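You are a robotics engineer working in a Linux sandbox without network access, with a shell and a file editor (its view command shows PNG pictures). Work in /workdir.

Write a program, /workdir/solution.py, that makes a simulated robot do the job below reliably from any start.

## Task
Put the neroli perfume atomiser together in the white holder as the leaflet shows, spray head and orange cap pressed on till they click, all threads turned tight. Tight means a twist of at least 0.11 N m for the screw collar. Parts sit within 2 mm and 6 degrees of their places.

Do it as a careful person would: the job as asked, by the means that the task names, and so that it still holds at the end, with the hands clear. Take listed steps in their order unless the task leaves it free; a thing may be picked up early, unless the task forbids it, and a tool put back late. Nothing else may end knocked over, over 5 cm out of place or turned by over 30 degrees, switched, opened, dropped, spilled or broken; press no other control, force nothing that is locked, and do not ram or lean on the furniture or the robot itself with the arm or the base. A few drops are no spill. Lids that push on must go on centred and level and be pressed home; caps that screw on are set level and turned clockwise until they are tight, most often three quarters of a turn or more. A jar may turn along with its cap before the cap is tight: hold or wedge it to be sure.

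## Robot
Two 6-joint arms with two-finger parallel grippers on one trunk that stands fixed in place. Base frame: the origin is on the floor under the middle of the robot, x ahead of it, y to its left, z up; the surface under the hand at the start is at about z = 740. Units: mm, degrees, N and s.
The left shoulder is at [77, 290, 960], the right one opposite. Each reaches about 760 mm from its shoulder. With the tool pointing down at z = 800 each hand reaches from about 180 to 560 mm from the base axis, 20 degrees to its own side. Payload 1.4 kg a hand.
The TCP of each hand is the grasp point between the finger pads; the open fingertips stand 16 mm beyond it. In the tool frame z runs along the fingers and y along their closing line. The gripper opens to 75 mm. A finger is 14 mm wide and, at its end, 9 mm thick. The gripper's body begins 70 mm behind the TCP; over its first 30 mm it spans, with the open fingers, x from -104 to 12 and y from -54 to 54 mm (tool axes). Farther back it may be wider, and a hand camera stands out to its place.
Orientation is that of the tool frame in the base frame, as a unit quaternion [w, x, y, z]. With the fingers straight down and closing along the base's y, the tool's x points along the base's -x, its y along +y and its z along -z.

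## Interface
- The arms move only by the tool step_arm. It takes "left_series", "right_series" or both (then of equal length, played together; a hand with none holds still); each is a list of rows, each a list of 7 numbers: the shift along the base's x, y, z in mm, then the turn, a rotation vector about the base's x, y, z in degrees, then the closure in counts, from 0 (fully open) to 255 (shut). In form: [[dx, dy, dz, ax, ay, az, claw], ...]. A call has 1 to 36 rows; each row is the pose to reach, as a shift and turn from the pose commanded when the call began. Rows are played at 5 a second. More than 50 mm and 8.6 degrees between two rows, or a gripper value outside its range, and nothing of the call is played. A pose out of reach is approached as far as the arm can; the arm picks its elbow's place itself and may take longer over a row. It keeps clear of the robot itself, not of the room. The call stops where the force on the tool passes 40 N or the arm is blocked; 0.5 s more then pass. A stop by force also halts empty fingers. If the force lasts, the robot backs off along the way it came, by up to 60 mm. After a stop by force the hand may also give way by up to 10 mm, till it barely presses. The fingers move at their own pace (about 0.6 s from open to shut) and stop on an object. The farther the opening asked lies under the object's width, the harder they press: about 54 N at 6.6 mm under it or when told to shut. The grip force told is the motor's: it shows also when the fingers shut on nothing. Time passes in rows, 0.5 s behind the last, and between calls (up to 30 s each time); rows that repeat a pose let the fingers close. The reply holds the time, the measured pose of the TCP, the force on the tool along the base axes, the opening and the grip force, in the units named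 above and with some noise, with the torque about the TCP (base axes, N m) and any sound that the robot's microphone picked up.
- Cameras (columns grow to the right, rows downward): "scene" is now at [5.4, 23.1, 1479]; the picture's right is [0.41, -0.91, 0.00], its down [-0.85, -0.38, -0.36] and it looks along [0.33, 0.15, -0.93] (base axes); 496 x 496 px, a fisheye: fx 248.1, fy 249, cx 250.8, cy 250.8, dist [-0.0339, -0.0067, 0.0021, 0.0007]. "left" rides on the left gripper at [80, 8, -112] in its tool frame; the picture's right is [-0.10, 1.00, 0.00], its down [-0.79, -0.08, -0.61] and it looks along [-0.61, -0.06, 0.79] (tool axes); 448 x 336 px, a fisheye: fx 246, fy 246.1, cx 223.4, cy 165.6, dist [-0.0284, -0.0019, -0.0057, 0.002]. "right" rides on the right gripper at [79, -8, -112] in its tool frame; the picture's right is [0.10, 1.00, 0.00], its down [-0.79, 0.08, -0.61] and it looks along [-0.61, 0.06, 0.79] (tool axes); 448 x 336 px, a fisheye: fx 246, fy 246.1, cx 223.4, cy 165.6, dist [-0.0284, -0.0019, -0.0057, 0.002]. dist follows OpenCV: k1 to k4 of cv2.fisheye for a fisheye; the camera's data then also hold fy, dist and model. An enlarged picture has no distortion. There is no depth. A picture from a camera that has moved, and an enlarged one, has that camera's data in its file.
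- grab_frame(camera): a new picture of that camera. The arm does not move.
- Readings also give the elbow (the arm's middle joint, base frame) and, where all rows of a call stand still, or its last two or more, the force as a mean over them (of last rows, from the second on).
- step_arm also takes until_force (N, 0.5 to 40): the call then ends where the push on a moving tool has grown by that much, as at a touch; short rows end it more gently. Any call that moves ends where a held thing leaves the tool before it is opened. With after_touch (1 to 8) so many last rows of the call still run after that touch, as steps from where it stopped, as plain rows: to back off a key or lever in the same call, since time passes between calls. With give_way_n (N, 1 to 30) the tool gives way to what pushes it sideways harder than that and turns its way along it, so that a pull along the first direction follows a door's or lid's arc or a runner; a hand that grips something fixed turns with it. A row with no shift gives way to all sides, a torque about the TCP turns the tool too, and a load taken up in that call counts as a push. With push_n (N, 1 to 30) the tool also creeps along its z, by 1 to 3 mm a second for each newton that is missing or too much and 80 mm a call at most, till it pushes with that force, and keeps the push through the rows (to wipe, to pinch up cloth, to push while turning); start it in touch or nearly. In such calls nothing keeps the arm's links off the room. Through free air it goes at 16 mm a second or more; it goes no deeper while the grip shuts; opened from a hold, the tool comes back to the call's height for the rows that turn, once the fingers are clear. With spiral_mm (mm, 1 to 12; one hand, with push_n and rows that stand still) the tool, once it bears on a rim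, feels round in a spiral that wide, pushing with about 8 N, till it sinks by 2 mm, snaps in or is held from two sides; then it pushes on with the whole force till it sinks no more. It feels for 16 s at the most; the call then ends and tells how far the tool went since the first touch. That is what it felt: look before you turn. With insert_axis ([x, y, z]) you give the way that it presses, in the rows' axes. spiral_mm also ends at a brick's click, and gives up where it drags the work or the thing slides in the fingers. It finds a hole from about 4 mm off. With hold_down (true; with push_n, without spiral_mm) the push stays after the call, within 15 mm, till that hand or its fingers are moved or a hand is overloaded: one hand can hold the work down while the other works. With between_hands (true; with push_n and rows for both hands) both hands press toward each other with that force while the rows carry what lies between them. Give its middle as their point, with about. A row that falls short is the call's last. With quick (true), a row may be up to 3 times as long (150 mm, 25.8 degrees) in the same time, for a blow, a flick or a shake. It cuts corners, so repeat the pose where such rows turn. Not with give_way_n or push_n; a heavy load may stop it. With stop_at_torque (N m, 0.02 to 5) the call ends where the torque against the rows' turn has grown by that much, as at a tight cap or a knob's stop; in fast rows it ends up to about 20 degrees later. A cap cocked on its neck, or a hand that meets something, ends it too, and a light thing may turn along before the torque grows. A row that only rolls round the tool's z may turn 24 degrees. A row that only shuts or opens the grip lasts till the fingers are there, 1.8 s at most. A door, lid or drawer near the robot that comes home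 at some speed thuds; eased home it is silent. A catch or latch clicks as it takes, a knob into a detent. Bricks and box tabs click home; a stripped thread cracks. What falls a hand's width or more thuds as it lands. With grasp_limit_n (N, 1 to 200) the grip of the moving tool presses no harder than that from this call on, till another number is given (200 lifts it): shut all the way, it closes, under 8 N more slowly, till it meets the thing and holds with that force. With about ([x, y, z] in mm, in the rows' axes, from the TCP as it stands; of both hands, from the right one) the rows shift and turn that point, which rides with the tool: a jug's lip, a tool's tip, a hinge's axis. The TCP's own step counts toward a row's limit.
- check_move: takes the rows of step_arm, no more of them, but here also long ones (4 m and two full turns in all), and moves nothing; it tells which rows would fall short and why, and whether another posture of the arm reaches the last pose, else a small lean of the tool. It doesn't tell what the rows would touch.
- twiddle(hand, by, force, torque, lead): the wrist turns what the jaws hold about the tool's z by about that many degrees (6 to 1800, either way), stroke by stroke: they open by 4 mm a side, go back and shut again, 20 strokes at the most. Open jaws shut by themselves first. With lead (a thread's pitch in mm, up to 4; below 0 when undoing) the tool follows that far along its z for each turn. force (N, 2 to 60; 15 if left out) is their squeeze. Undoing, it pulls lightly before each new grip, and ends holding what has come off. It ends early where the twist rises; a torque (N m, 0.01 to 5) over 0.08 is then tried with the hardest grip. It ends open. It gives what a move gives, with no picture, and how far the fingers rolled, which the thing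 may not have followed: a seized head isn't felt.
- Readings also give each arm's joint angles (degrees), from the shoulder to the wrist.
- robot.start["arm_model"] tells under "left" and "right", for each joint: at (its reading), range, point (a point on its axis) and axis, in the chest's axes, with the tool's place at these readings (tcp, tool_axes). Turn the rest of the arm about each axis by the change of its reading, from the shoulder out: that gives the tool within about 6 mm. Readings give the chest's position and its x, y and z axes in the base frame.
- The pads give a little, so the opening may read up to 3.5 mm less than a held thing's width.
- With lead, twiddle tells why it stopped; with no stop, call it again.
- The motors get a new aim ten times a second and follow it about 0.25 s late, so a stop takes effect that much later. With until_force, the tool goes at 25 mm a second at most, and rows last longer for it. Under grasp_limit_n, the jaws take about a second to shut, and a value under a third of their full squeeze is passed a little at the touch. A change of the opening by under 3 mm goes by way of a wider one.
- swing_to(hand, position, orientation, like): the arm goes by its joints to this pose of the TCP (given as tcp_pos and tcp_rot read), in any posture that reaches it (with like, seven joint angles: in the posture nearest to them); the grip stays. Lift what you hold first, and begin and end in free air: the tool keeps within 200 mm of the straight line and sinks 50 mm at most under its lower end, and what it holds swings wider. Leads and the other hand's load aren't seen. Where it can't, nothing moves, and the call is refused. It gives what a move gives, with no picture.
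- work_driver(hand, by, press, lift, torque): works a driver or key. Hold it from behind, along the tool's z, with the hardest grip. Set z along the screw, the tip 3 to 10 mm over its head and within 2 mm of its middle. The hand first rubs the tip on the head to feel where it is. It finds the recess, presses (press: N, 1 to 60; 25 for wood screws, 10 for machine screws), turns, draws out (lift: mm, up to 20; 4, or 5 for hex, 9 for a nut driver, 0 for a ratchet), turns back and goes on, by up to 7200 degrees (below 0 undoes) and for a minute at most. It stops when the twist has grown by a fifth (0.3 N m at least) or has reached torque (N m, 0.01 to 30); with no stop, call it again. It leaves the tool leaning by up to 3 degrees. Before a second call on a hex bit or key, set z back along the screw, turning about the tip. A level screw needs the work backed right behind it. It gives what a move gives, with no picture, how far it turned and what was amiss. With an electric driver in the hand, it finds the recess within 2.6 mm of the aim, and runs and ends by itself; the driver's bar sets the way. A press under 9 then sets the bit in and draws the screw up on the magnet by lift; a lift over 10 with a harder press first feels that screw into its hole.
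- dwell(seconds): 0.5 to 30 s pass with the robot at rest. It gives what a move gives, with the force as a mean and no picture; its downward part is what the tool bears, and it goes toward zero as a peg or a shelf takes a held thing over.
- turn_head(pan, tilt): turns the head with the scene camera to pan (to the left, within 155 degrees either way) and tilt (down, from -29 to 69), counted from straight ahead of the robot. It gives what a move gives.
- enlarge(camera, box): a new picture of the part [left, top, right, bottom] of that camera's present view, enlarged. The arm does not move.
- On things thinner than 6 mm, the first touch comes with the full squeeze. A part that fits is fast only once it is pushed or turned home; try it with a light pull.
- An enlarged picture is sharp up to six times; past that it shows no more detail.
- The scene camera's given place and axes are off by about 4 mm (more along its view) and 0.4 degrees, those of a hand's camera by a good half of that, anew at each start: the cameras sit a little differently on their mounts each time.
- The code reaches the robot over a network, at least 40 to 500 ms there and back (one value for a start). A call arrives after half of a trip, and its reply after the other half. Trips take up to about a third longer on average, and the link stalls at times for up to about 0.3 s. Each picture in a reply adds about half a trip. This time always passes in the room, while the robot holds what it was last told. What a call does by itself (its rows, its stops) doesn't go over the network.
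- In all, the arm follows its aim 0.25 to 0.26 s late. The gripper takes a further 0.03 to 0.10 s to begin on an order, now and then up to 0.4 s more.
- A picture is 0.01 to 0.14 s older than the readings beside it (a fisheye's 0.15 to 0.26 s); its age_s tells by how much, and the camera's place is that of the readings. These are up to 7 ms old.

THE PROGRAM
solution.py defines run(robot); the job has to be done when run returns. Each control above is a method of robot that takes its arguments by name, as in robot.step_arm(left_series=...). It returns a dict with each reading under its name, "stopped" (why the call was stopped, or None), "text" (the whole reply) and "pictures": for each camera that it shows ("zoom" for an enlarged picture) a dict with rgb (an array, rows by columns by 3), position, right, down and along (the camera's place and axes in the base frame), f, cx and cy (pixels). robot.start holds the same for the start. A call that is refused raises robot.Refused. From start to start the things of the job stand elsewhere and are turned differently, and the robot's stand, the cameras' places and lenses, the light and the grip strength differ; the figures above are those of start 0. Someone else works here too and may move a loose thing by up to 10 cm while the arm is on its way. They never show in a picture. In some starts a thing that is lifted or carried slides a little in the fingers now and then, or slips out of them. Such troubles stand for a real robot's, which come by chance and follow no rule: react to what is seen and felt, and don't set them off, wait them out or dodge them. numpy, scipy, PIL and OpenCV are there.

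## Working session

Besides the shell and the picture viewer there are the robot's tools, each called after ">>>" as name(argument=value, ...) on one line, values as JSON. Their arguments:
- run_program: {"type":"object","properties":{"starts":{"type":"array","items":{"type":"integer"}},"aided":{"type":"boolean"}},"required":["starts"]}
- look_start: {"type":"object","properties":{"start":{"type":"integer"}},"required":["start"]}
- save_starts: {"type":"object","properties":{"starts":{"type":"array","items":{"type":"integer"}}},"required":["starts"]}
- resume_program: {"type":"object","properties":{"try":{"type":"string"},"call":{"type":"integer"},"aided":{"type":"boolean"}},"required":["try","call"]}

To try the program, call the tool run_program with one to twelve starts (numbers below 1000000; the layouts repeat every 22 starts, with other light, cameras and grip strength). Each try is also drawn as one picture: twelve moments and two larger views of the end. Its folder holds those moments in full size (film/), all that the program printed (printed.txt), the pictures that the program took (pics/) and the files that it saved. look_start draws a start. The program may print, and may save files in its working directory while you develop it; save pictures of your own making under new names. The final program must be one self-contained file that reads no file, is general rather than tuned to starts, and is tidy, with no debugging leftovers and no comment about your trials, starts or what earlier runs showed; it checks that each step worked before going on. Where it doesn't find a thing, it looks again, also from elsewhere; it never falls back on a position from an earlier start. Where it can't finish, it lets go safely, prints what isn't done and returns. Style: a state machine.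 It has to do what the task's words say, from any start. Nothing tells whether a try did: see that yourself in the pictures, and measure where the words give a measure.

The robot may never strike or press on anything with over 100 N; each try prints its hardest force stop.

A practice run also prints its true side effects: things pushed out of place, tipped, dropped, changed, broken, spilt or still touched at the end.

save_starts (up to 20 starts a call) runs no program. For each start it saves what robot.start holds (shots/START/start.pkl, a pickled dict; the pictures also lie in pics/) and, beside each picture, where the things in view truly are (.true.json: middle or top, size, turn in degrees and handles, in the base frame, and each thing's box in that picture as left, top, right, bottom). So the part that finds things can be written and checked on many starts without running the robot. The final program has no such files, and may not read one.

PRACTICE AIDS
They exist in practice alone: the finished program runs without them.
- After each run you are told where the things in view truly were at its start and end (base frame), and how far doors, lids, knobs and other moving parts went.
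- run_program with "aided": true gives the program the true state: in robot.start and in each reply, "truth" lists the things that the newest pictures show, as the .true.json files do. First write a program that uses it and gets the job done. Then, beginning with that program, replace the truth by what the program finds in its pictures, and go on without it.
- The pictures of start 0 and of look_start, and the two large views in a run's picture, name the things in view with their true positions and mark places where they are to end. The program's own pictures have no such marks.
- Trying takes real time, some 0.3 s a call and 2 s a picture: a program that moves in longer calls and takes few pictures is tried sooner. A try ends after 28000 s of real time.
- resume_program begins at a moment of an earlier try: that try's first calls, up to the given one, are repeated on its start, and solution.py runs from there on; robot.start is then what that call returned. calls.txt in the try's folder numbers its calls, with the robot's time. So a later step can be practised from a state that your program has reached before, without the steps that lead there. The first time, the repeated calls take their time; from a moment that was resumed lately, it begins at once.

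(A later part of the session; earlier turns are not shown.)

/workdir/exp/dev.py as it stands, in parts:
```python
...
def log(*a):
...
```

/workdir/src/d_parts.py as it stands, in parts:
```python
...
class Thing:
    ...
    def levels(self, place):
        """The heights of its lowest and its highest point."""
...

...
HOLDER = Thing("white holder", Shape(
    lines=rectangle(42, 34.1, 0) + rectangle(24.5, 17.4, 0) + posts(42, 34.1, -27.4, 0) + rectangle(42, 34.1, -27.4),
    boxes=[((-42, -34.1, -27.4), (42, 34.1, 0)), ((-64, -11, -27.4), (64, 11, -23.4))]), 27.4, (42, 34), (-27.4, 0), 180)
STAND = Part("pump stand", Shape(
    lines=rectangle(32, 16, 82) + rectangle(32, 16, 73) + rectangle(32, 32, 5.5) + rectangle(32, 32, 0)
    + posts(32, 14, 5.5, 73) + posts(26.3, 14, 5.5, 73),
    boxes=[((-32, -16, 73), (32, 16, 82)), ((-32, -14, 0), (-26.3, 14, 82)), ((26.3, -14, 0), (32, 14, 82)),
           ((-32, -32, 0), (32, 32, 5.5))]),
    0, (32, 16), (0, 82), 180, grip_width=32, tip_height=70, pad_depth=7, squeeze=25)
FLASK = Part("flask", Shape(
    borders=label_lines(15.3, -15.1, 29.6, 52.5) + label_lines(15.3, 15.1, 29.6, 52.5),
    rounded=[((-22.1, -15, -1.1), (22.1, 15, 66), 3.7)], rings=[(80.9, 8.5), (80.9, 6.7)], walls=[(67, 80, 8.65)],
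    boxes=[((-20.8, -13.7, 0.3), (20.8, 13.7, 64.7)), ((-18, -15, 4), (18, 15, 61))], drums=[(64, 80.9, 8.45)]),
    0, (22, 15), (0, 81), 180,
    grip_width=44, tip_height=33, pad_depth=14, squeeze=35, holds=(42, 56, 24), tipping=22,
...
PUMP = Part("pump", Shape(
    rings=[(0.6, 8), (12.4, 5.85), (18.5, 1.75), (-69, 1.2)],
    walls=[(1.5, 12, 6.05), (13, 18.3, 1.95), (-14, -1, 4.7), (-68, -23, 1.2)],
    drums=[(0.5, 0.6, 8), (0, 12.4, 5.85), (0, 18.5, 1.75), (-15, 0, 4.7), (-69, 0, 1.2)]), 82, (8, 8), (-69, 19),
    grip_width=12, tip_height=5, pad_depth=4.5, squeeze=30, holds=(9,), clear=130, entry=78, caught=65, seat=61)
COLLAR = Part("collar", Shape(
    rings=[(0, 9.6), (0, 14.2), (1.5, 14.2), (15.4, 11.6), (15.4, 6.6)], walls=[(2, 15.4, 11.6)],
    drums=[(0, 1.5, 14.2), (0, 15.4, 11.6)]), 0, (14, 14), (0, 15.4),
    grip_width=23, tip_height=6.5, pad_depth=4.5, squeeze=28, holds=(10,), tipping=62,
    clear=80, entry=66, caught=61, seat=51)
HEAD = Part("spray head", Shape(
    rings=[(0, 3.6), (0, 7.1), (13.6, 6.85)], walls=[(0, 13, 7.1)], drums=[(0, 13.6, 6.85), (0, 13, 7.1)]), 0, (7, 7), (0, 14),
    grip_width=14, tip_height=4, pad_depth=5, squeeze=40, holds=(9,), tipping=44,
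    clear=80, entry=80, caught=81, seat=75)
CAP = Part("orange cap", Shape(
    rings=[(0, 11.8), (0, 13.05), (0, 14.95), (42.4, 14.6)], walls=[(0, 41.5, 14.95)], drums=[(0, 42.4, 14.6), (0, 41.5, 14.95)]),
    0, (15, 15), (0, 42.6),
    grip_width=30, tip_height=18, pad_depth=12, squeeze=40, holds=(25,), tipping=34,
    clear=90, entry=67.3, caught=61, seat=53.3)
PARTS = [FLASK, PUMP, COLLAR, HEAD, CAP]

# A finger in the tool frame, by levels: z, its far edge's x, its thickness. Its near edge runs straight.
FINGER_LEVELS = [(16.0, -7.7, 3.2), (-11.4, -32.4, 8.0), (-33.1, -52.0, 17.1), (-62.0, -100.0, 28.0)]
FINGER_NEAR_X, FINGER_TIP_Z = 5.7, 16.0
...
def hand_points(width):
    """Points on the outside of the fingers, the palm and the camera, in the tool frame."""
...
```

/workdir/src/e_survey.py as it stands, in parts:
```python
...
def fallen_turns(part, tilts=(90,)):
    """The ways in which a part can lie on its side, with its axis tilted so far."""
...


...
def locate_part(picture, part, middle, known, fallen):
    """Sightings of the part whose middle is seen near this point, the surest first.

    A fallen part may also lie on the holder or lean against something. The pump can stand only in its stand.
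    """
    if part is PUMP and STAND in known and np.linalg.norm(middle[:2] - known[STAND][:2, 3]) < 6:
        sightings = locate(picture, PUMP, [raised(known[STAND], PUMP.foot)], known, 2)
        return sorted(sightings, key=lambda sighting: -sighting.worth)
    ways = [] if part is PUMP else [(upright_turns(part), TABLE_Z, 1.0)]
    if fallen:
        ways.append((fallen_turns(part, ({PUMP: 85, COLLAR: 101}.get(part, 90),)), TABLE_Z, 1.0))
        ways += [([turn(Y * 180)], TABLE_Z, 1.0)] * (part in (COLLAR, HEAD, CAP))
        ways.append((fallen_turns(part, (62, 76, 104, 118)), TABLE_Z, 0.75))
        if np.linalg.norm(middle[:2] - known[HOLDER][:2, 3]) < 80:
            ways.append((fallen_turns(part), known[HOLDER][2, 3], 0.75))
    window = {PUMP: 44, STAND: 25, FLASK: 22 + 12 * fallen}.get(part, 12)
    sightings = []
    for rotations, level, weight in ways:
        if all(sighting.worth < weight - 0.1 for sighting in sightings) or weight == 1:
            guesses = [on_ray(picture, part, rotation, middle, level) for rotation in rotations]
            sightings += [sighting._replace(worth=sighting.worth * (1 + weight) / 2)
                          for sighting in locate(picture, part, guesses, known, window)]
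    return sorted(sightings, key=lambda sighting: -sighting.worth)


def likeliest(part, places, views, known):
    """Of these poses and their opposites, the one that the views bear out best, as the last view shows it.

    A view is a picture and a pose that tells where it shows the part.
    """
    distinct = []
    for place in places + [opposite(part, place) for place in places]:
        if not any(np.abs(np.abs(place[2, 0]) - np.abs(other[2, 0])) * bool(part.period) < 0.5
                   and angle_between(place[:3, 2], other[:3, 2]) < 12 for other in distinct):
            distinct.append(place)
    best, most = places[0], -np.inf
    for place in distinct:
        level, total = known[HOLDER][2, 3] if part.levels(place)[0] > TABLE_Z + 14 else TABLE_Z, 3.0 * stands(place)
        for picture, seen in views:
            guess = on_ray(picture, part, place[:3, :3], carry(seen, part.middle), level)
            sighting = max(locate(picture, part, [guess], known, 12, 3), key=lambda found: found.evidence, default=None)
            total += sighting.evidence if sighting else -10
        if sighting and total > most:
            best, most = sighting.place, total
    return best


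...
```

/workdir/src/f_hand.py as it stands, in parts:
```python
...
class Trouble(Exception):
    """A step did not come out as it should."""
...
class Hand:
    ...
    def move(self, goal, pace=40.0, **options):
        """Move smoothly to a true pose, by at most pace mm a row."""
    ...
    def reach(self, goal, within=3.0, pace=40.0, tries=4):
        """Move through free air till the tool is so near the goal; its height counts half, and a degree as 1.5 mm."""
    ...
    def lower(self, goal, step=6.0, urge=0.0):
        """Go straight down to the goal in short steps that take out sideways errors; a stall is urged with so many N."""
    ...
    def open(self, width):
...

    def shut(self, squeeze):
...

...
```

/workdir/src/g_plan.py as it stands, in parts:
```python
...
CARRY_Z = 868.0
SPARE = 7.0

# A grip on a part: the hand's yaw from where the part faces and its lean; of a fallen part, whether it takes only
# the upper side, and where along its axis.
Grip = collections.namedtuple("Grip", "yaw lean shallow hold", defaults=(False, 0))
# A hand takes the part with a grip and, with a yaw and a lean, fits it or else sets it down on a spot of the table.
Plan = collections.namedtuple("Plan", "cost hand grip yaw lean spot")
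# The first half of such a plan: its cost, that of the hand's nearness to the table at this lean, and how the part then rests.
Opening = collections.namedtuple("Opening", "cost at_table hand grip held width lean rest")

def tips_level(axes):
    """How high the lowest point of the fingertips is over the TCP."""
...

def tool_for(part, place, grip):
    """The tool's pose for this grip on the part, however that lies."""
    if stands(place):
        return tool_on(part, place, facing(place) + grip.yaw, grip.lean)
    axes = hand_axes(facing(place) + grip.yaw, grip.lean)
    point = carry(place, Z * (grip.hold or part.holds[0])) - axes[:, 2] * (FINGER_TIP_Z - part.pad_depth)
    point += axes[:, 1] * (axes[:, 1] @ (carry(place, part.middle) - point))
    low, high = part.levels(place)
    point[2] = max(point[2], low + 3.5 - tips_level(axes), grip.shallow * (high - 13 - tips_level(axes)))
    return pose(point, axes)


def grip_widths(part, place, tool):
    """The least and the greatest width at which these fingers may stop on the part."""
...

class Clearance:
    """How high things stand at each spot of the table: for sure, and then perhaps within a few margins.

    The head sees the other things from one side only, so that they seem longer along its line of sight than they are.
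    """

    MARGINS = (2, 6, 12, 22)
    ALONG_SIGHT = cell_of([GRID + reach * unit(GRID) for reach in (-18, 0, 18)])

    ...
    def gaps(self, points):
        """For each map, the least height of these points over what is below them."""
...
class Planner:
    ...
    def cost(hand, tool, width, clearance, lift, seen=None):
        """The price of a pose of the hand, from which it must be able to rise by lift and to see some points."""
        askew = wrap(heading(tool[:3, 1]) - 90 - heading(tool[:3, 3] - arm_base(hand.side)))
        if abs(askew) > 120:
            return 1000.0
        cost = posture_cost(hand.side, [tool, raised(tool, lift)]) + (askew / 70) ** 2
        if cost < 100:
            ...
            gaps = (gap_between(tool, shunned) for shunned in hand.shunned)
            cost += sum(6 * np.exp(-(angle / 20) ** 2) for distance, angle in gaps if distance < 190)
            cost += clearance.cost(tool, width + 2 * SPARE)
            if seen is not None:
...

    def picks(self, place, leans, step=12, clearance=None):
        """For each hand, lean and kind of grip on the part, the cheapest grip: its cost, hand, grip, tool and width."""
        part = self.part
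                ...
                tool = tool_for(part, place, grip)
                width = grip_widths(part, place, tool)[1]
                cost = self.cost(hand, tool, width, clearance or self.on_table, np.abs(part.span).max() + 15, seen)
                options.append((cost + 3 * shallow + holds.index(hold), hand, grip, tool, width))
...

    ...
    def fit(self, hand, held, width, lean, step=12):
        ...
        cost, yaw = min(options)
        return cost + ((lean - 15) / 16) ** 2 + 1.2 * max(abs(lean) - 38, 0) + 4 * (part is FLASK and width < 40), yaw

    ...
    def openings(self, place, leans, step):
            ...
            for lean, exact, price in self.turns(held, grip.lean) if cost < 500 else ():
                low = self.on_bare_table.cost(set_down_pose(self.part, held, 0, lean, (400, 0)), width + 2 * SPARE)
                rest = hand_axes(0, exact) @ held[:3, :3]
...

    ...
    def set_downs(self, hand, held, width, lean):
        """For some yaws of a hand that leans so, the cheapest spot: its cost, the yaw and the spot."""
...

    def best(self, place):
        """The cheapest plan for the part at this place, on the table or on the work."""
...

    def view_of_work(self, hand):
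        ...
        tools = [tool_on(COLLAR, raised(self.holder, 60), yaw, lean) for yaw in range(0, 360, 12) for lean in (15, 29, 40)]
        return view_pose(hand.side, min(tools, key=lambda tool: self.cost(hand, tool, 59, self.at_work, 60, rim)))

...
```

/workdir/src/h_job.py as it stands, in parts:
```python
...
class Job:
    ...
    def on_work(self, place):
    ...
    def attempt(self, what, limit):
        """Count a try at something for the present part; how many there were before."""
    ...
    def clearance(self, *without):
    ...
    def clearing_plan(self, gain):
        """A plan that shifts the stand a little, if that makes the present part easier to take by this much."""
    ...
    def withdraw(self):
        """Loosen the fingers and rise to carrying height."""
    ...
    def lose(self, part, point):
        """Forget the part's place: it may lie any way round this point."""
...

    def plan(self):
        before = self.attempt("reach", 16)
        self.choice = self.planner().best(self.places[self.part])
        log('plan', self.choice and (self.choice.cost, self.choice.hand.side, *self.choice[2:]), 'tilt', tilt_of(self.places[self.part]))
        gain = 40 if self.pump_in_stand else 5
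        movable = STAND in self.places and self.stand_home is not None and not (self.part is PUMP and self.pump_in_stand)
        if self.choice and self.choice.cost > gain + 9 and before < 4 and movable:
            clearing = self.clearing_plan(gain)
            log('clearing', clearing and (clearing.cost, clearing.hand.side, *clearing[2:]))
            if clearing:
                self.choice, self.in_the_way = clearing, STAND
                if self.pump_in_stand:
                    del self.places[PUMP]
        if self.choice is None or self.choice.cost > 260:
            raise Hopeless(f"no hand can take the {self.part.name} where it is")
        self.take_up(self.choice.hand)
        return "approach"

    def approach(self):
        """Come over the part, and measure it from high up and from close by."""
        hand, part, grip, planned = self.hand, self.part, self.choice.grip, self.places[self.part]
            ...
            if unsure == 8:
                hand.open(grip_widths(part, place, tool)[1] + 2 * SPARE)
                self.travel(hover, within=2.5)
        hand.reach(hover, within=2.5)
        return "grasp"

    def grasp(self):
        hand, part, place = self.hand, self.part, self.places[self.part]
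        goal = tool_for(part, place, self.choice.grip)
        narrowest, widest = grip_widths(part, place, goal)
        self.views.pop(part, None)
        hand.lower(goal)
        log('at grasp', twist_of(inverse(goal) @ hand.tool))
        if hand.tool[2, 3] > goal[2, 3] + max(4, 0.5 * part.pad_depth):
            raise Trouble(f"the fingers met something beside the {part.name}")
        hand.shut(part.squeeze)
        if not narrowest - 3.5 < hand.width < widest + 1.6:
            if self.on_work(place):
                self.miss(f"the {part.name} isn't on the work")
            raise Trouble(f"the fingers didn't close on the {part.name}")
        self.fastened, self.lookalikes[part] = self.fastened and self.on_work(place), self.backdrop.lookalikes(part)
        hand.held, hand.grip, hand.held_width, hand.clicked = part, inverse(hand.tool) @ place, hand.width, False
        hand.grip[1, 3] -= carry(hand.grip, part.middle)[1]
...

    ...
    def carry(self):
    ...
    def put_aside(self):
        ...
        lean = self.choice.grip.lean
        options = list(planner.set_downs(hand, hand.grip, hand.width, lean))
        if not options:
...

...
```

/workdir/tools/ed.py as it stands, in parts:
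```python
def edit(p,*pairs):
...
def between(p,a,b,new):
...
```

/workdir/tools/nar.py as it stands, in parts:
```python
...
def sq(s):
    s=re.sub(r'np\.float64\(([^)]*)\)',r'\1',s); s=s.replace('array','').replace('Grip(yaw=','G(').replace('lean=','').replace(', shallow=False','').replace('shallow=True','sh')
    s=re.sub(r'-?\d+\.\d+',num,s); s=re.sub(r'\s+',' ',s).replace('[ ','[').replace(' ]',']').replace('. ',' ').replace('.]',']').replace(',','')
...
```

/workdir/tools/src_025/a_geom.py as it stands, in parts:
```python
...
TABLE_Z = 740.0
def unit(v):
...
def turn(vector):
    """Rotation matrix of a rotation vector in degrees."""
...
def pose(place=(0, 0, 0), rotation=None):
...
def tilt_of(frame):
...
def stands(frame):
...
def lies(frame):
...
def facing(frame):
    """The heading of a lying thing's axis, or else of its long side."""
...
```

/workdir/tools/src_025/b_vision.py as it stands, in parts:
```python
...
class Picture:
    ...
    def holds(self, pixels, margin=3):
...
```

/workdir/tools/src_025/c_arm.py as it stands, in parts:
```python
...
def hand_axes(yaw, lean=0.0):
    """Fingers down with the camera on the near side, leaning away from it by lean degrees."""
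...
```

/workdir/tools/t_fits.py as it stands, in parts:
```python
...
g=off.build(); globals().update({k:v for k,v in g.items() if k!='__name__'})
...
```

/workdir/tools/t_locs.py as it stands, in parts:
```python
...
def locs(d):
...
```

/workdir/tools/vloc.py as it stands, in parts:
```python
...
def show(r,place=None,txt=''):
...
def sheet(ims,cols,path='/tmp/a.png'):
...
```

```bash
cd /workdir; tools/py tools/nar.py 026_start124 329 560 | cut -c1-150
```

```text
regain@329 survey@334... search@346 | 352 loc (([506.3 -302.8 747]) 0 0) 0.91 ([502 -299 747] 151 0)
   352 likeliest of 8 in 1 views (([506.3 -302.8 747]) 0 0)
plan@352 | plan (32.2 'right' G(300 0 hold=0) 8 0.00 None) tilt 0.00
approach@352 | 355 loc (([508.1 -299.8 747]) 0 0) 0.69 ([502 -299 747] 151 0)
   355 likeliest of 3 in 2 views (([508.1 -299.8 747]) 0 0)
grasp@361 | TROUBLE the fingers met something beside the spray head
regain@364 survey@371 plan@380 | plan (37.3 'right' G(312 8 hold=0) 4 8 None) tilt 0.00
approach@381 | 383 loc (([506.5 -298.5 748.9]) -49 109) 0.63 ([502 -299 747] 151 0)
   383 likeliest of 13 in 1 views (([505.7 -298.1 749.1]) 137 68)
plan@384 | plan (158.8 'right' G(180 51 hold=0) 15.9 -12 ([340. -220])) tilt 65
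approach@384. | TROUBLE what was taken for the spray head is something else
regain@386 survey@389.. search@399....... search@413 inspect@413 verify@414 | placed spray head None
survey@417.. search@427... | 434 loc (([697.1 -164.3 747.3]) -141 88) 0.31 ([502 -299 747] 151 0)
.... search@442..... search@454 | 458 loc (([506.2 -304.3 747]) 0 0) 0.87 ([502 -299 747] 151 0)
.... | 462 likeliest of 7 in 2 views (([506.2 -304.3 747]) 0 0)
plan@462 | plan (27.8 'right' G(308 0 hold=0) 8 0.00 None) tilt 0.00
approach@462 | 465 loc (([507.7 -301.4 747]) 0 0) 0.69 ([502 -299 747] 151 0)
   465 likeliest of 4 in 3 views (([507.7 -301.4 747]) 0 0)
grasp@470 | TROUBLE the fingers met something beside the spray head
regain@474 survey@481 plan@490 | plan (40.4 'right' G(316 8 hold=0) 4 8 None) tilt 0.00
approach@491 | 493 loc (([506.9 -299.4 747]) 0 0) 0.64 ([502 -299 747] 151 0)
   493 likeliest of 9 in 1 views (([505.3 -298.6 749.4]) 146 62)
plan@494 | plan (158.5 'right' G(180 51 hold=0) 15.9 -11.1 ([340. -220])) tilt 62.1
approach@494. | TROUBLE what was taken for the spray head is something else
regain@496 survey@499.. search@509 inspect@509 verify@510 | placed spray head None
survey@513.. search@523 | 528 loc (([506.7 -300.8 747]) 180 180) 0.66 ([502 -299 747] 151 0)
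   528 likeliest of 4 in 2 views (([506.7 -300.8 747]) 180 180)
plan@528 | plan (91.3 'right' G(132 0 hold=0) -1.8 -0.03 ([340. -180])) tilt 179.9
approach@528 | 531 loc (([507.2 -301.4 747]) 180 180) 0.63 ([502 -299 747] 151 0)
   531 likeliest of 8 in 3 views (([507.2 -301.4 747]) 180 180)
grasp@536 | TROUBLE the fingers met something beside the spray head
regain@540 survey@547 plan@556 | plan (97.2 'right' G(132 0 hold=0) 39 -0.02 ([380. -220])) tilt 180
approach@557 | 560 loc (([507.4 -300.9 747]) 0 0) 0.64 ([502 -299 747] 151 0)
   560 likeliest of 6 in 1 views (([507.4 -300.9 747]) 0 0)
```

```bash
cd /workdir; cat > tools/vl.py <<'E'
# vl.py run:start:n ... -> sheet of the locate pictures
from vloc import *
import sys
ims=[]
for a in sys.argv[2:]:
    run,s,n=a.split(':'); ns=[int(x) for x in n.split(',')]
    for r in locs(f'/workdir/runs/{run}_start{s}'):
        if r['n'] in ns: ns.remove(r['n']); ims.append(show(r,txt=s))
        if not ns: break
sheet(ims,int(sys.argv[1]))
E
tools/py tools/vl.py 4 026:126:67,73,99 026:124:352,355,383 026:123:227,228,229,224,225,226; tools/py tools/nar.py 026_start123 210 430 | cut -c1-150 | grep -v likeliest;  grep -B4 "met something" runs/026_start124/log.txt | sed -n '1,5p' | cut -c1-200
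```

```text
. | 225 loc (([579.3 -201.6 750.5]) 35 87) 0.84 ([586 -203 745] 134 84)
plan@225 | plan (187.6 'right' G(0 45 hold=0) 114 34 ([540. -180])) tilt 86.9
approach@226 | 228 loc (([575  -206.6 756.6]) 36 102) 0.51 ([586 -203 745] 134 84)
   TROUBLE the right hand met something on its way
regain@232 survey@238 | 243 loc (([579.4 -201.6 750.5]) 35 87) 0.84 ([586 -203 745] 134 84)
plan@250 | plan (193.5 'right' G(0 51 hold=0) 114 34 ([540. -180])) tilt 87
approach@251 | 254 loc (([573.5 -207.9 751.9]) 38 85) 0.49 ([586 -203 745] 134 84)
grasp@260 | TROUBLE the fingers met something beside the pump
regain@265 survey@272 | 277 loc (([579.5 -201.6 750.4]) 34 87) 0.83 ([586 -203 745] 134 84)
plan@284 | plan (199 'right' G(0 45 hold=0) 114 34 ([540. -180])) tilt 87
approach@285 | 287 loc (([576.6 -204.2 752.2]) 36 84) 0.88 ([586 -203 745] 134 84)
   TROUBLE the right hand met something on its way
regain@292 survey@299 | 304 loc (([576.5 -201.6 753.3]) 37 83) 0.85 ([586 -203 745] 134 84)
plan@311 | plan (204.8 'right' G(0 51 hold=0) 114 34 ([540. -180])) tilt 82.5
approach@312 | 315 loc (([571.8 -209  757.8]) 37 103) 0.62 ([586 -203 745] 134 84)
   TROUBLE the right hand met something on its way
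regain@319 survey@325 | 330 loc (([579.3 -201.6 750.7]) 35 86) 0.83 ([586 -203 745] 134 84)
plan@337 | plan (210.4 'right' G(0 45 hold=0) 114 34 ([540. -180])) tilt 86.7
approach@338 | 340 loc (([573.9 -207.6 753.8]) 38 82) 0.55 ([586 -203 745] 134 84)
   TROUBLE the right hand met something on its way
regain@345 survey@351 | 356 loc (([579.3 -201.6 750.7]) 35 86) 0.82 ([586 -203 745] 134 84)
plan@363 | plan (216.4 'right' G(0 45 hold=0) 114 34 ([540. -180])) tilt 86.6
approach@364 | 366 loc (([576.7 -204.5 756.3]) 37 101) 0.53 ([586 -203 745] 134 84)
   TROUBLE the right hand met something on its way
regain@370 survey@376 | 381 loc (([573.6 -201.4 756.3]) 39 79) 0.76 ([586 -203 745] 134 84)
plan@388 | plan (215.9 'right' G(0 22 hold=0) 100 13.3 ([380. -300])) tilt 81.3
approach@389 | 392 loc (([579.5 -203.5 753.6]) 38 83) 0.54 ([586 -203 745] 134 84)
grasp@397 set_down@406 | TROUBLE the pump slipped in the fingers
. | 425 loc (([562.5 -210.4 750.6]) 34 87) 0.80 ([569 -212 745] 133 84)
plan@425 | plan (335.5 'right' G(0 15 hold=0) 100 11.8 ([380. -300])) tilt 86.8
   TROUBLE no hand can take the pump where it is
 give_up@425 report@425
  362 r 2x[ -1.   -1.   -8.3   0.   -0.   -0.2 159.8] {'until_force': 12} -> [ 503.3 -300.3  772.3] F[-0.8  0.   1.4] T[-0.02, 0.02, 0.01] w28.0 g0.2
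  363 r 2x[ -0.1  -0.3  -7.4  -0.    0.   -0.  159.8] {'until_force': 12} -> [ 503.8 -301.   772.2] F[ 0.4 -0.9  3.6] T[-0.01, 0.12, -0.01] w28.1 g0.4
  364 r 2x[ -0.    0.5  -0.1  -0.    0.    0.1 159.8] {'until_force': 12} -> [ 503.7 -301.2  772.1] F[ 0.7 -0.5  4.5] T[-0.02, 0.14, 0.01] w28.1 g0.0
at grasp [ -0.6   0.2 -11.3   0.1   0.2   0.1]
TROUBLE the fingers met something beside the spray head
```

View /tmp/a.png

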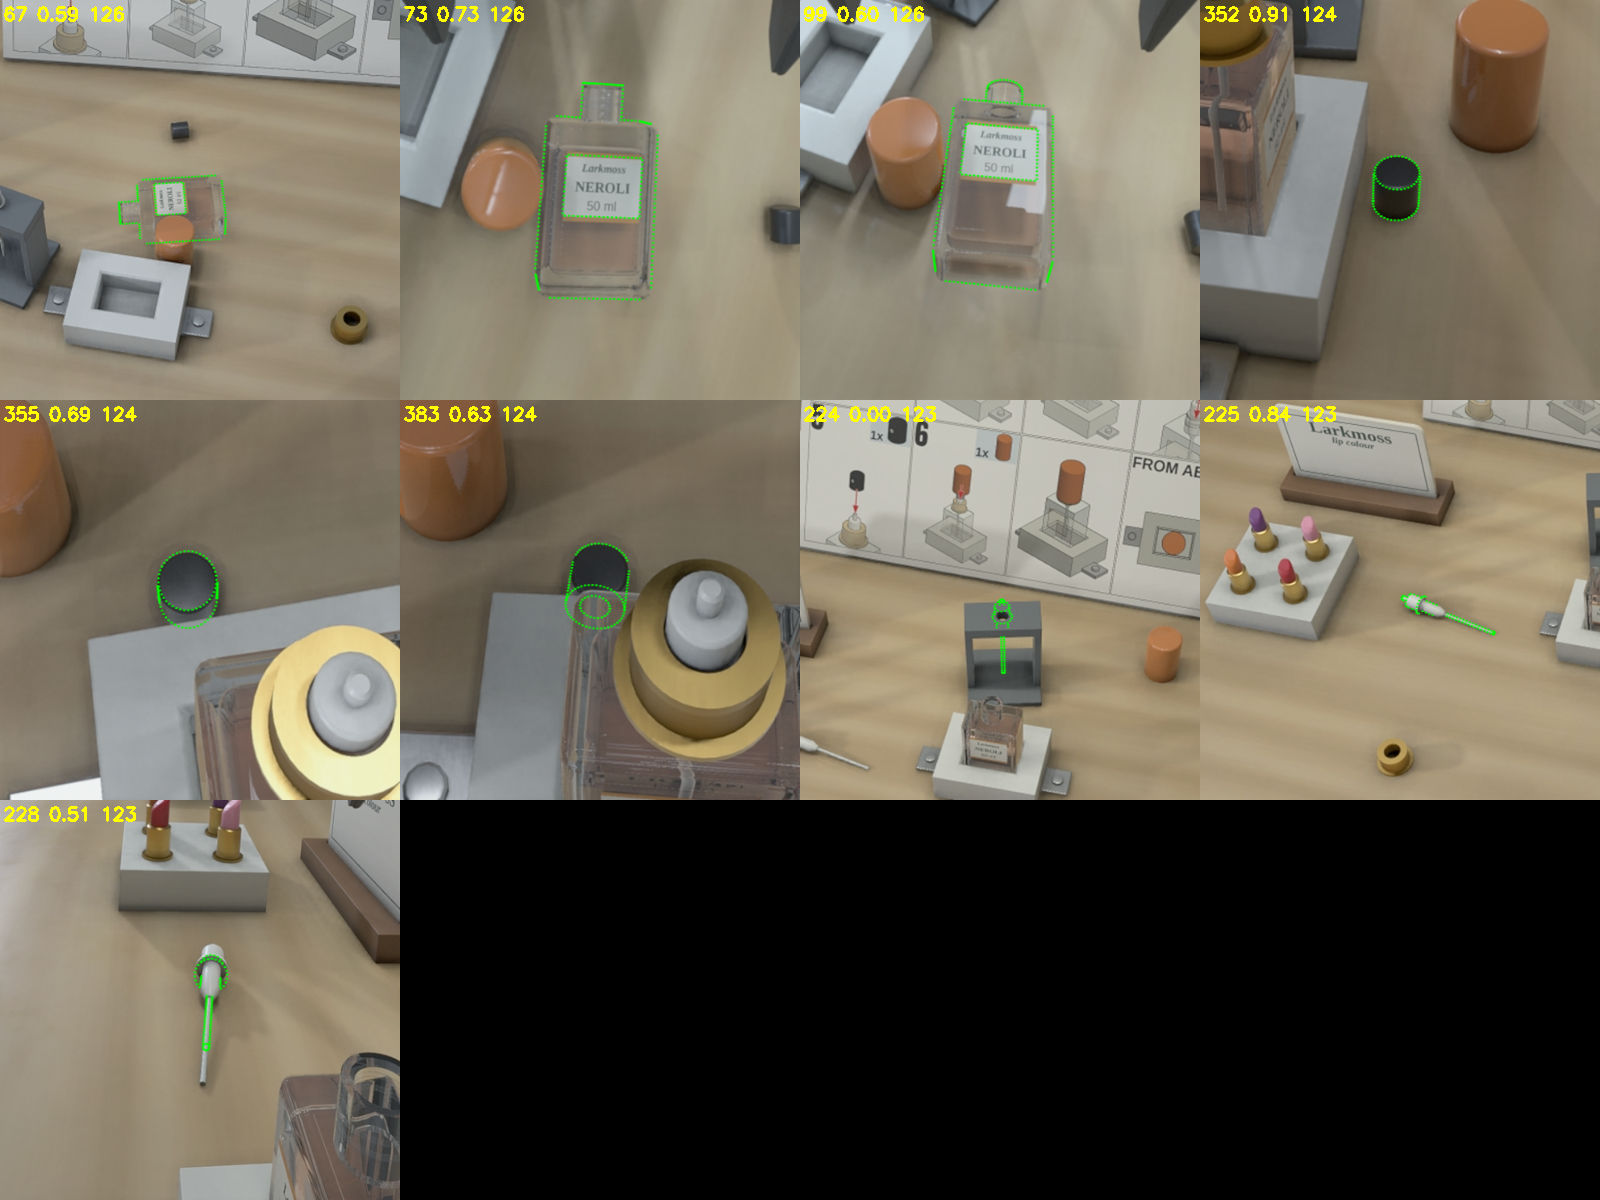

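```bash
cd /workdir; for s in 125 128 129; do echo "#### $s"; grep -n "TROUBLE\|^plan\|at grasp\|set down" runs/026_start$s/log.txt | sed -E 's/np.float64\(([-0-9]*\.[0-9])[0-9]*\)/\1/g; s/Grip\(yaw=/G(/; s/, shallow=False//; s/(\.[0-9])[0-9]+/\1/g; s/array//' | grep -B2 -A0 "met something beside\|slipped in the f" | cut -c1-130; done; grep -B7 "the flask slipped" runs/026_start129/log.txt | tail -8 | cut -c1-190; grep -B7 "the spray head slipped" runs/026_start129/log.txt | head -8 | cut -c1-190
```

```text
#### 125
12:plan (12.6, 'right', G(0, lean=35, hold=0), 89.5, 35.0, None) tilt 0.0
33:at grasp [ 0.8  1.1 -0.9 -0.   0.5  0.1]
48:TROUBLE the flask slipped in the fingers
--
126:plan (60.4, 'left', G(180, lean=45, hold=42), -108.6, -34.0, ([300., 140.])) tilt 90.3
145:at grasp [-18.8   6.7 -16.5  -1.2  -0.5   1.2]
146:TROUBLE the fingers met something beside the flask
167:plan (66.4, 'left', G(180, lean=45, hold=42), -108.6, -34.0, ([300., 140.])) tilt 90.3
195:at grasp [-11.6   3.4  -7.7  -0.8  -0.5   0.8]
196:TROUBLE the fingers met something beside the flask
--
657:plan (4.9, 'right', G(24, lean=35, hold=0), 36, 35.0, None) tilt 0.0
672:at grasp [-1.8  0.1  0.3  0.   0.2  0. ]
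685:TROUBLE the orange cap slipped in the fingers
#### 128
13:plan (5.1, 'left', G(270, lean=35, hold=0), -0.3, 35.0, None) tilt 0.0
33:at grasp [-0.2  0.4 -0.8 -0.2  0.  -0.1]
47:TROUBLE the flask slipped in the fingers
--
263:plan (3.9, 'left', G(240, lean=35, hold=0), 324, 35.0, None) tilt 0.0
278:at grasp [ 0.1  0.8  0.3 -0.1  0.1  0. ]
294:TROUBLE the pump slipped in the fingers
--
360:plan (33.7, 'left', G(180, lean=8, hold=0), -21.8, 13.8, ([460., 140.])) tilt 84.1
378:at grasp [ -5.2  -6.3 -16.2   1.6  -0.5  -0.5]
379:TROUBLE the fingers met something beside the pump
396:plan (43.7, 'left', G(180, lean=8, hold=0), -21.8, 13.8, ([460., 140.])) tilt 84.1
415:at grasp [ -3.5  -7.4 -16.5   1.9  -0.4  -0.2]
416:TROUBLE the fingers met something beside the pump
--
781:plan (2.9, 'right', G(24, lean=29, hold=0), 36, 29.0, None) tilt 0.0
800:at grasp [-3.5  0.  -0.7 -0.1 -0.4  0.1]
813:TROUBLE the orange cap slipped in the fingers
#### 129
13:plan (5.4, 'right', G(90, lean=15, hold=0), 314.7, 14.9, None) tilt 0.0
31:at grasp [ 1.   1.5  2.5 -0.3  0.2  0.2]
44:TROUBLE the flask slipped in the fingers
61:plan (23.7, 'left', G(180, lean=51, hold=42), 44.9, -34.0, ([ 340., -100.])) tilt 93.7
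85:at grasp [ 1.6 -0.7  0.8  0.1  0.4 -0.2]
94:TROUBLE the flask slipped in the fingers
--
495:plan (18.6, 'right', G(0, lean=51, hold=0), 11.3, 50.0, ([ 460., -220.])) tilt 0.0
509:at grasp [ 1.4 -0.2  0.8  0.1  0.2  0.2]
519:TROUBLE the spray head slipped in the fingers
--
538:plan (35.2, 'right', G(348, lean=51, hold=0), 11.3, 50.0, ([ 460., -220.])) tilt 0.0
567:at grasp [-7.4  2.1 -3.  -0.3 -0.9  0.1]
568:TROUBLE the fingers met something beside the spray head
--
646:plan (1.8, 'right', G(12, lean=15, hold=0), 0, 15.0, None) tilt 0.0
663:at grasp [-1.2 -0.  -0.3  0.   0.1 -0.1]
676:TROUBLE the spray head slipped in the fingers
  88 l 2x[  1.1  -1.3  14.9  -0.2  -0.2  -0.1 255. ]  -> [ 450.8 -117.   768.3] F[-0.7  0.4 -1. ] T[-0.03, -0.03, 0.03] w29.8 g30.7
  89 l 3x[  3.5  -1.4   8.3  -0.6  -0.8  -0.  255. ]  -> [ 451.2 -117.3  773.1] F[ 0.2 -0.3 -3. ] T[0.03, 0.0, -0.03] w29.8 g30.5
  90 l 2x[  2.2  -0.9   5.8  -0.7  -0.5  -0.1 255. ]  -> [ 455.7 -117.   777.7] F[ 2.5 -1.8 -2.7] T[-0.01, -0.04, 0.02] w29.8 g30.5
  91 l 1x[ -3.   -2.3   1.4  -0.3   0.1  -0.3 255. ]  -> [ 452.7 -119.9  779.8] F[ 2.4 -2.3 -2. ] T[0.05, 0.0, 0.0] w29.8 g31.1
  92 fit flask s=0.73 n=279 d=[ 0.7 -0.1 -1.  -0.2  0.2 -0.2] sig=[4.  1.2 2.8 1.2 4.  1.2] f=689 dist=177
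== 92 set_down flask t=180 rss=311 cpu=27
  93 l 3x[ -0.4  -0.7  42.3  -0.1  -0.3  -0.  255. ]  -> [ 455.1 -121.4  823.4] F[-0.3  0.5 -1.4] T[-0.02, -0.03, -0.03] w24.7 g0.0
TROUBLE the flask slipped in the fingers
  455 r 2x[  1.6   1.4   7.9   0.   -0.6   0.  255. ]  -> [ 732.2 -306.6  761.9] F[ 4.3 -0.2 -1.3] T[-0.01, 0.01, -0.01] w13.3 g39.5
  456 r 1x[  0.1   0.5   2.4  -0.1  -0.2  -0.  255. ]  -> [ 733.5 -305.3  766.4] F[ 2.6  0.  -0.5] T[-0.03, -0.03, -0.01] w13.3 g39.1
  457 fit spray head s=0.87 n=190 d=[-1.7 -0.3  1.9 -0.1 -0.5 -0. ] sig=[3.1 0.9 2.7 1.2 4.  1.2] f=1324 dist=143
== 457 set_down spray head t=913 rss=332 cpu=129
  458 r 11x[  0.8   0.8 137.   -0.   -0.1   0.  255. ]  -> [ 734.9 -305.2  907.3] F[-1.2  0.6  0.2] T[0.0, -0.04, -0.01] w13.3 g39.0
  459 r 1x[ -0.7   0.7 -10.4  -0.    0.9   0.  255. ]  -> [ 731.2 -304.   890. ] F[ 2.3 -0.3 -1.7] T[-0.02, 0.01, 0.02] w13.3 g38.6
  460 r 1x[  2.9  -1.5  11.6   0.1  -1.5  -0.1 255. ]  -> [ 735.8 -305.4  911.2] F[-0.5  0.5  0.2] T[0.0, 0.02, -0.03] w0.0 g13.3 heard: thud stopped in row 1 (right hand): the held thing le
TROUBLE the spray head slipped in the fingers
```

```bash
cd /workdir; tools/py - <<'E'
from ed import *
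edit('src/g_plan.py',
('''Grip = collections.namedtuple("Grip", "yaw lean shallow hold", defaults=(False, 0))
''','''Grip = collections.namedtuple("Grip", "yaw lean shallow hold", defaults=(False, 0))
# A push with the shut fingers: the hand's yaw and lean, the push's heading from where the part faces, how far the
# fingers are to the left of the part's middle, and how far the part is to go.
Shove = collections.namedtuple("Shove", "yaw lean way aside length")
'''),
('SPARE = 7.0\n','SPARE, SHUT = 7.0, 2.0\n'),
('''    """The tool's pose for this grip on the part, however that lies."""
    if stands(place):''','''    """The tool's pose for this grip on the part, however that lies."""
    if isinstance(grip, Shove):
        return tool_behind(part, place, grip)
    if stands(place):'''),
('''def tool_for(part, place, grip):''','''def way_of(place, shove):
    return turn(Z * (facing(place) + shove.way)) @ X


def tool_behind(part, place, shove):
    """The tool's pose in which the shut fingers stand just behind the part, ready to push it."""
    axes, way, middle = hand_axes(facing(place) + shove.yaw, shove.lean), way_of(place, shove), carry(place, Z * part.holds[0])
    low, high = part.levels(place)
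    fingers = hand_points(SHUT) @ axes.T + Z * (low + 3.5 - tips_level(axes))
    ahead = (fingers[fingers[:, 2] < high + 2] @ way).max() + ((middle - carry(place, part.corners())) @ way).max() + 3
    left = np.cross(Z, way)
    point = middle - ahead * way + left * (shove.aside - FINGER_TIP_Z * axes[:, 2] @ left)
    return pose((*point[:2], low + 3.5 - tips_level(axes)), axes)


def tool_for(part, place, grip):'''),
('''class Clearance:''','''def opening_for(part, place, grip):
    return SHUT if isinstance(grip, Shove) else grip_widths(part, place, tool_for(part, place, grip))[1] + 2 * SPARE


class Clearance:'''),
('cost += clearance.cost(tool, width + 2 * SPARE)','cost += clearance.cost(tool, width)'),
('''its cost, hand, grip, tool and width."""''','''its cost, hand, grip, tool and opening."""'''),
('width = grip_widths(part, place, tool)[1]\n','width = grip_widths(part, place, tool)[1] + 2 * SPARE\n'),
('(part is FLASK and width < 40)','(part is FLASK and width < 50)'),
('(400, 0)), width + 2 * SPARE)','(400, 0)), width)'),
('self.cost(hand, tool, 59, self','self.cost(hand, tool, 73, self'),
('''    def best(self, place):''','''    def shoves(self, place):
        """Plans that push the part along the table; their cost includes that of a grip where it then lies."""
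        part = self.part
        middle, corners = carry(place, part.middle), carry(place, part.corners())
        foot = np.c_[(corners - 3.5 * unit(corners - middle))[:, :2], np.full(len(corners), part.levels(place)[0] + 4)]
        for way, length in itertools.product(range(0, 360, 15), (22, 48)):
            shift = length * way_of(place, Shove(0, 0, way, 0, length))
            if min(self.on_table.gaps(foot + share * shift)[0] for share in (0.4, 0.7, 1)) < 0:
                continue
            options = []
            for hand, yaw, lean, aside in itertools.product(self.hands, (90, 180, 270), (0, 15, 29, 40), (-4, 0, 4)):
                shove = Shove(way + yaw, lean, way, aside, length)
                tool = tool_behind(part, place, shove)
                cost = self.cost(hand, tool, SHUT, self.on_table, 30) + abs(aside) / 2 + lean / 20
                if cost < 60:
                    cost += max(self.on_table.cost(pose(share * shift) @ tool, SHUT) for share in (0.6, 1.15)) / 2
                options.append((cost, hand, shove))
            cost, hand, shove = min(options, key=lambda option: option[0])
            if cost < 60:
                yield Plan(cost + length / 15 + self.pick_cost(pose(shift) @ place), hand, shove, None, None, None)

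    def pick_cost(self, place):
        return min(option[0] for option in self.picks(place, (0, 15, 29, 45), 15))

    def best(self, place):'''))
edit('src/h_job.py',
('planner.set_downs(hand, hand.grip, hand.width, lean)','planner.set_downs(hand, hand.grip, hand.width + 2 * SPARE, lean)'),
('hand.open(grip_widths(part, place, tool)[1] + 2 * SPARE)','hand.open(opening_for(part, place, grip))'),
('''        hand.reach(hover, within=2.5)
        return "grasp"
''','''        hand.reach(hover, within=2.5)
        return "shove" if isinstance(grip, Shove) else "grasp"

    def shove(self):
        """Push the part out of a tight spot."""
        hand, part, place, shove = self.hand, self.part, self.places[self.part], self.choice.grip
        start, way = tool_behind(part, place, shove), way_of(place, shove)
        hand.lower(start)
        if hand.tool[2, 3] > start[2, 3] + 4:
            raise Trouble(f"the fingers met something beside the {part.name}")
        for length in np.linspace(0, shove.length + 5, 6)[1:]:
            if hand.move(pose(length * way) @ start, pace=4, push=0, until_force=10)["stopped"]:
                break
        hand.move(pose(-6 * way) @ hand.tool, pace=4, push=0)
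        self.views.pop(part, None)
        self.lose(part, carry(place, part.middle) + length * way)
        self.withdraw()
        return "survey"
'''),
('''        self.views.pop(part, None)
        hand.lower(goal)
''','''        hand.lower(goal)
'''),
('''        hand.shut(part.squeeze)
        if not narrowest''','''        self.views.pop(part, None)
        hand.shut(part.squeeze)
        if not narrowest'''))
between('src/h_job.py','    def plan(self):','        if self.choice is None or','''    def plan(self):
        """Choose how to take the part; first make room for that, if there is too little."""
        part, place, planner = self.part, self.places[self.part], self.planner()
        before = self.attempt("reach", 18)
        self.choice = planner.best(place)
        log('plan', self.choice and (self.choice.cost, self.choice.hand.side, *self.choice[2:]), 'tilt', tilt_of(place))
        cost, gain = self.choice.cost if self.choice else 1000, 40 if self.pump_in_stand else 5
        movable = STAND in self.places and self.stand_home is not None and not (part is PUMP and self.pump_in_stand)
        clearing = self.clearing_plan(gain) if cost > gain + 9 and before < 4 and movable else None
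        log('clearing', clearing and (clearing.cost, clearing.hand.side, *clearing[2:]))
        if clearing:
            self.choice, self.in_the_way = clearing, STAND
            if self.pump_in_stand:
                del self.places[PUMP]
        elif cost > 30 and not self.on_work(place) and np.ptp(part.levels(place)) < 60 and (lies(place) or part is not CAP):
            shove = min(planner.shoves(place), key=lambda plan: plan.cost, default=None)
            log('shove', shove and (shove.cost, shove.hand.side, shove.grip), planner.pick_cost(place))
            if shove and shove.cost + 8 < planner.pick_cost(place):
                self.choice = shove
''')
edit('src/e_survey.py',
('''        ways.append((fallen_turns(part, (62, 76, 104, 118)), TABLE_Z, 0.75))
''','''        ways += [(fallen_turns(part, (62, 76, 104, 118)), TABLE_Z, 0.75)] * (part in (FLASK, PUMP, CAP))
'''),
('''({PUMP: 85, COLLAR: 101}.get(part, 90),)''','''(LYING_TILT.get(part, 90),)'''),
('''        level, total = known[HOLDER][2, 3] if part.levels(place)[0] > TABLE_Z + 14 else TABLE_Z, 3.0 * stands(place)
''','''        level = known[HOLDER][2, 3] if part.levels(place)[0] > TABLE_Z + 14 else TABLE_Z
        total = 3.0 * stands(place) - 8.0 * (lies(place) and abs(tilt_of(place) - LYING_TILT.get(part, 90)) > 10)
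'''))
edit('src/d_parts.py',('''PARTS = [FLASK, PUMP, COLLAR, HEAD, CAP]
''','''PARTS = [FLASK, PUMP, COLLAR, HEAD, CAP]
# The tilt of the parts whose axis is not level when they lie on the table.
LYING_TILT = {PUMP: 85, COLLAR: 101}
'''))
E
cat > tools/t_plan3.py <<'E'
from t_fits import *
import sys,time
g['log']=lambda *a:print('  ',*[np.round(x,1) if isinstance(x,float) else x for x in a])
for a in sys.argv[1:]:
    run,s,n=a.split(':'); d=f'/workdir/runs/{run}_start{s}'; g['_LAST']=[CAP,CAP,COLLAR,CAP,HEAD][int(s)%5]
    f=min(glob.glob(d+'/ck_*_plan.pk'),key=lambda f:abs(int(f.split('ck_')[1].split('_')[0])-int(n)))
    job=g['restore'](f); job.take_up=lambda h:None; t0=time.time(); print(a,job.part.name,facing(job.places[job.part]).round()); job.plan(); print('  =>',job.choice.grip,job.in_the_way and 'STAND',f'{time.time()-t0:.0f}s')
E
(tools/py tools/t_plan3.py 026:126:69 026:124:352 026:124:380 026:123:225 > /tmp/o1.txt 2>&1 & tools/py tools/t_plan3.py 026:125:125 026:128:330 025:113:1010 > /tmp/o2.txt 2>&1; wait); cat /tmp/o1.txt /tmp/o2.txt | sed -E 's/np.float64\(([-0-9]*\.[0-9])[0-9]*\)/\1/g'
```

```text
026:126:69 flask 58.0
   plan (163.2, 'right', Grip(yaw=0, lean=-33, shallow=False, hold=24), 23.9, 50.0, array([ 420., -140.])) tilt 91.0
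   clearing None
   shove (12.4, 'right', Shove(yaw=615, lean=0, way=345, aside=0, length=48)) 141.0
  => Shove(yaw=615, lean=0, way=345, aside=0, length=48) None 17s
026:124:352 spray head -0.0
   plan (32.1, 'right', Grip(yaw=300, lean=0, shallow=False, hold=0), 8, 0.0, None) tilt 0.0
   clearing None
   shove (88.6, 'right', Shove(yaw=300, lean=0, way=210, aside=4, length=22)) 29.3
  => Grip(yaw=300, lean=0, shallow=False, hold=0) None 16s
026:124:380 spray head -0.0
   plan (37.2, 'right', Grip(yaw=312, lean=8, shallow=False, hold=0), 4, 8.0, None) tilt 0.0
   clearing None
   shove (166.7, 'right', Shove(yaw=315, lean=0, way=45, aside=-4, length=22)) 139.8
  => Grip(yaw=312, lean=8, shallow=False, hold=0) None 12s
026:123:225 pump 34.0
   plan (187.5, 'right', Grip(yaw=0, lean=45, shallow=False, hold=0), 114.0, 34.0, array([ 540., -180.])) tilt 86.9
   clearing None
   shove (6.7, 'right', Shove(yaw=330, lean=40, way=150, aside=0, length=22)) 18.9
  => Shove(yaw=330, lean=40, way=150, aside=0, length=22) None 4s
026:125:125 flask 94.0
   plan (60.4, 'left', Grip(yaw=180, lean=45, shallow=False, hold=42), -108.6, -34.0, array([300., 140.])) tilt 90.3
   clearing None
   shove (33.1, 'left', Shove(yaw=210, lean=40, way=30, aside=0, length=22)) 41.8
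  => Shove(yaw=210, lean=40, way=30, aside=0, length=22) None 13s
026:128:330 pump -101.0
   plan (33.7, 'left', Grip(yaw=180, lean=8, shallow=False, hold=0), -21.8, 13.8, array([460., 140.])) tilt 84.1
   clearing None
   shove (11.8, 'left', Shove(yaw=465, lean=40, way=195, aside=0, length=22)) 7.4
  => Grip(yaw=180, lean=8, shallow=False, hold=0) None 7s
025:113:1010 orange cap 48.0
   plan (64.9, 'right', Grip(yaw=270, lean=45, shallow=False, hold=0), 18.4, 45, array([ 420., -180.])) tilt 89.3
   clearing None
   shove (71.8, 'right', Shove(yaw=615, lean=40, way=345, aside=4, length=22)) 39.9
  => Grip(yaw=270, lean=45, shallow=False, hold=0) None 9s
```

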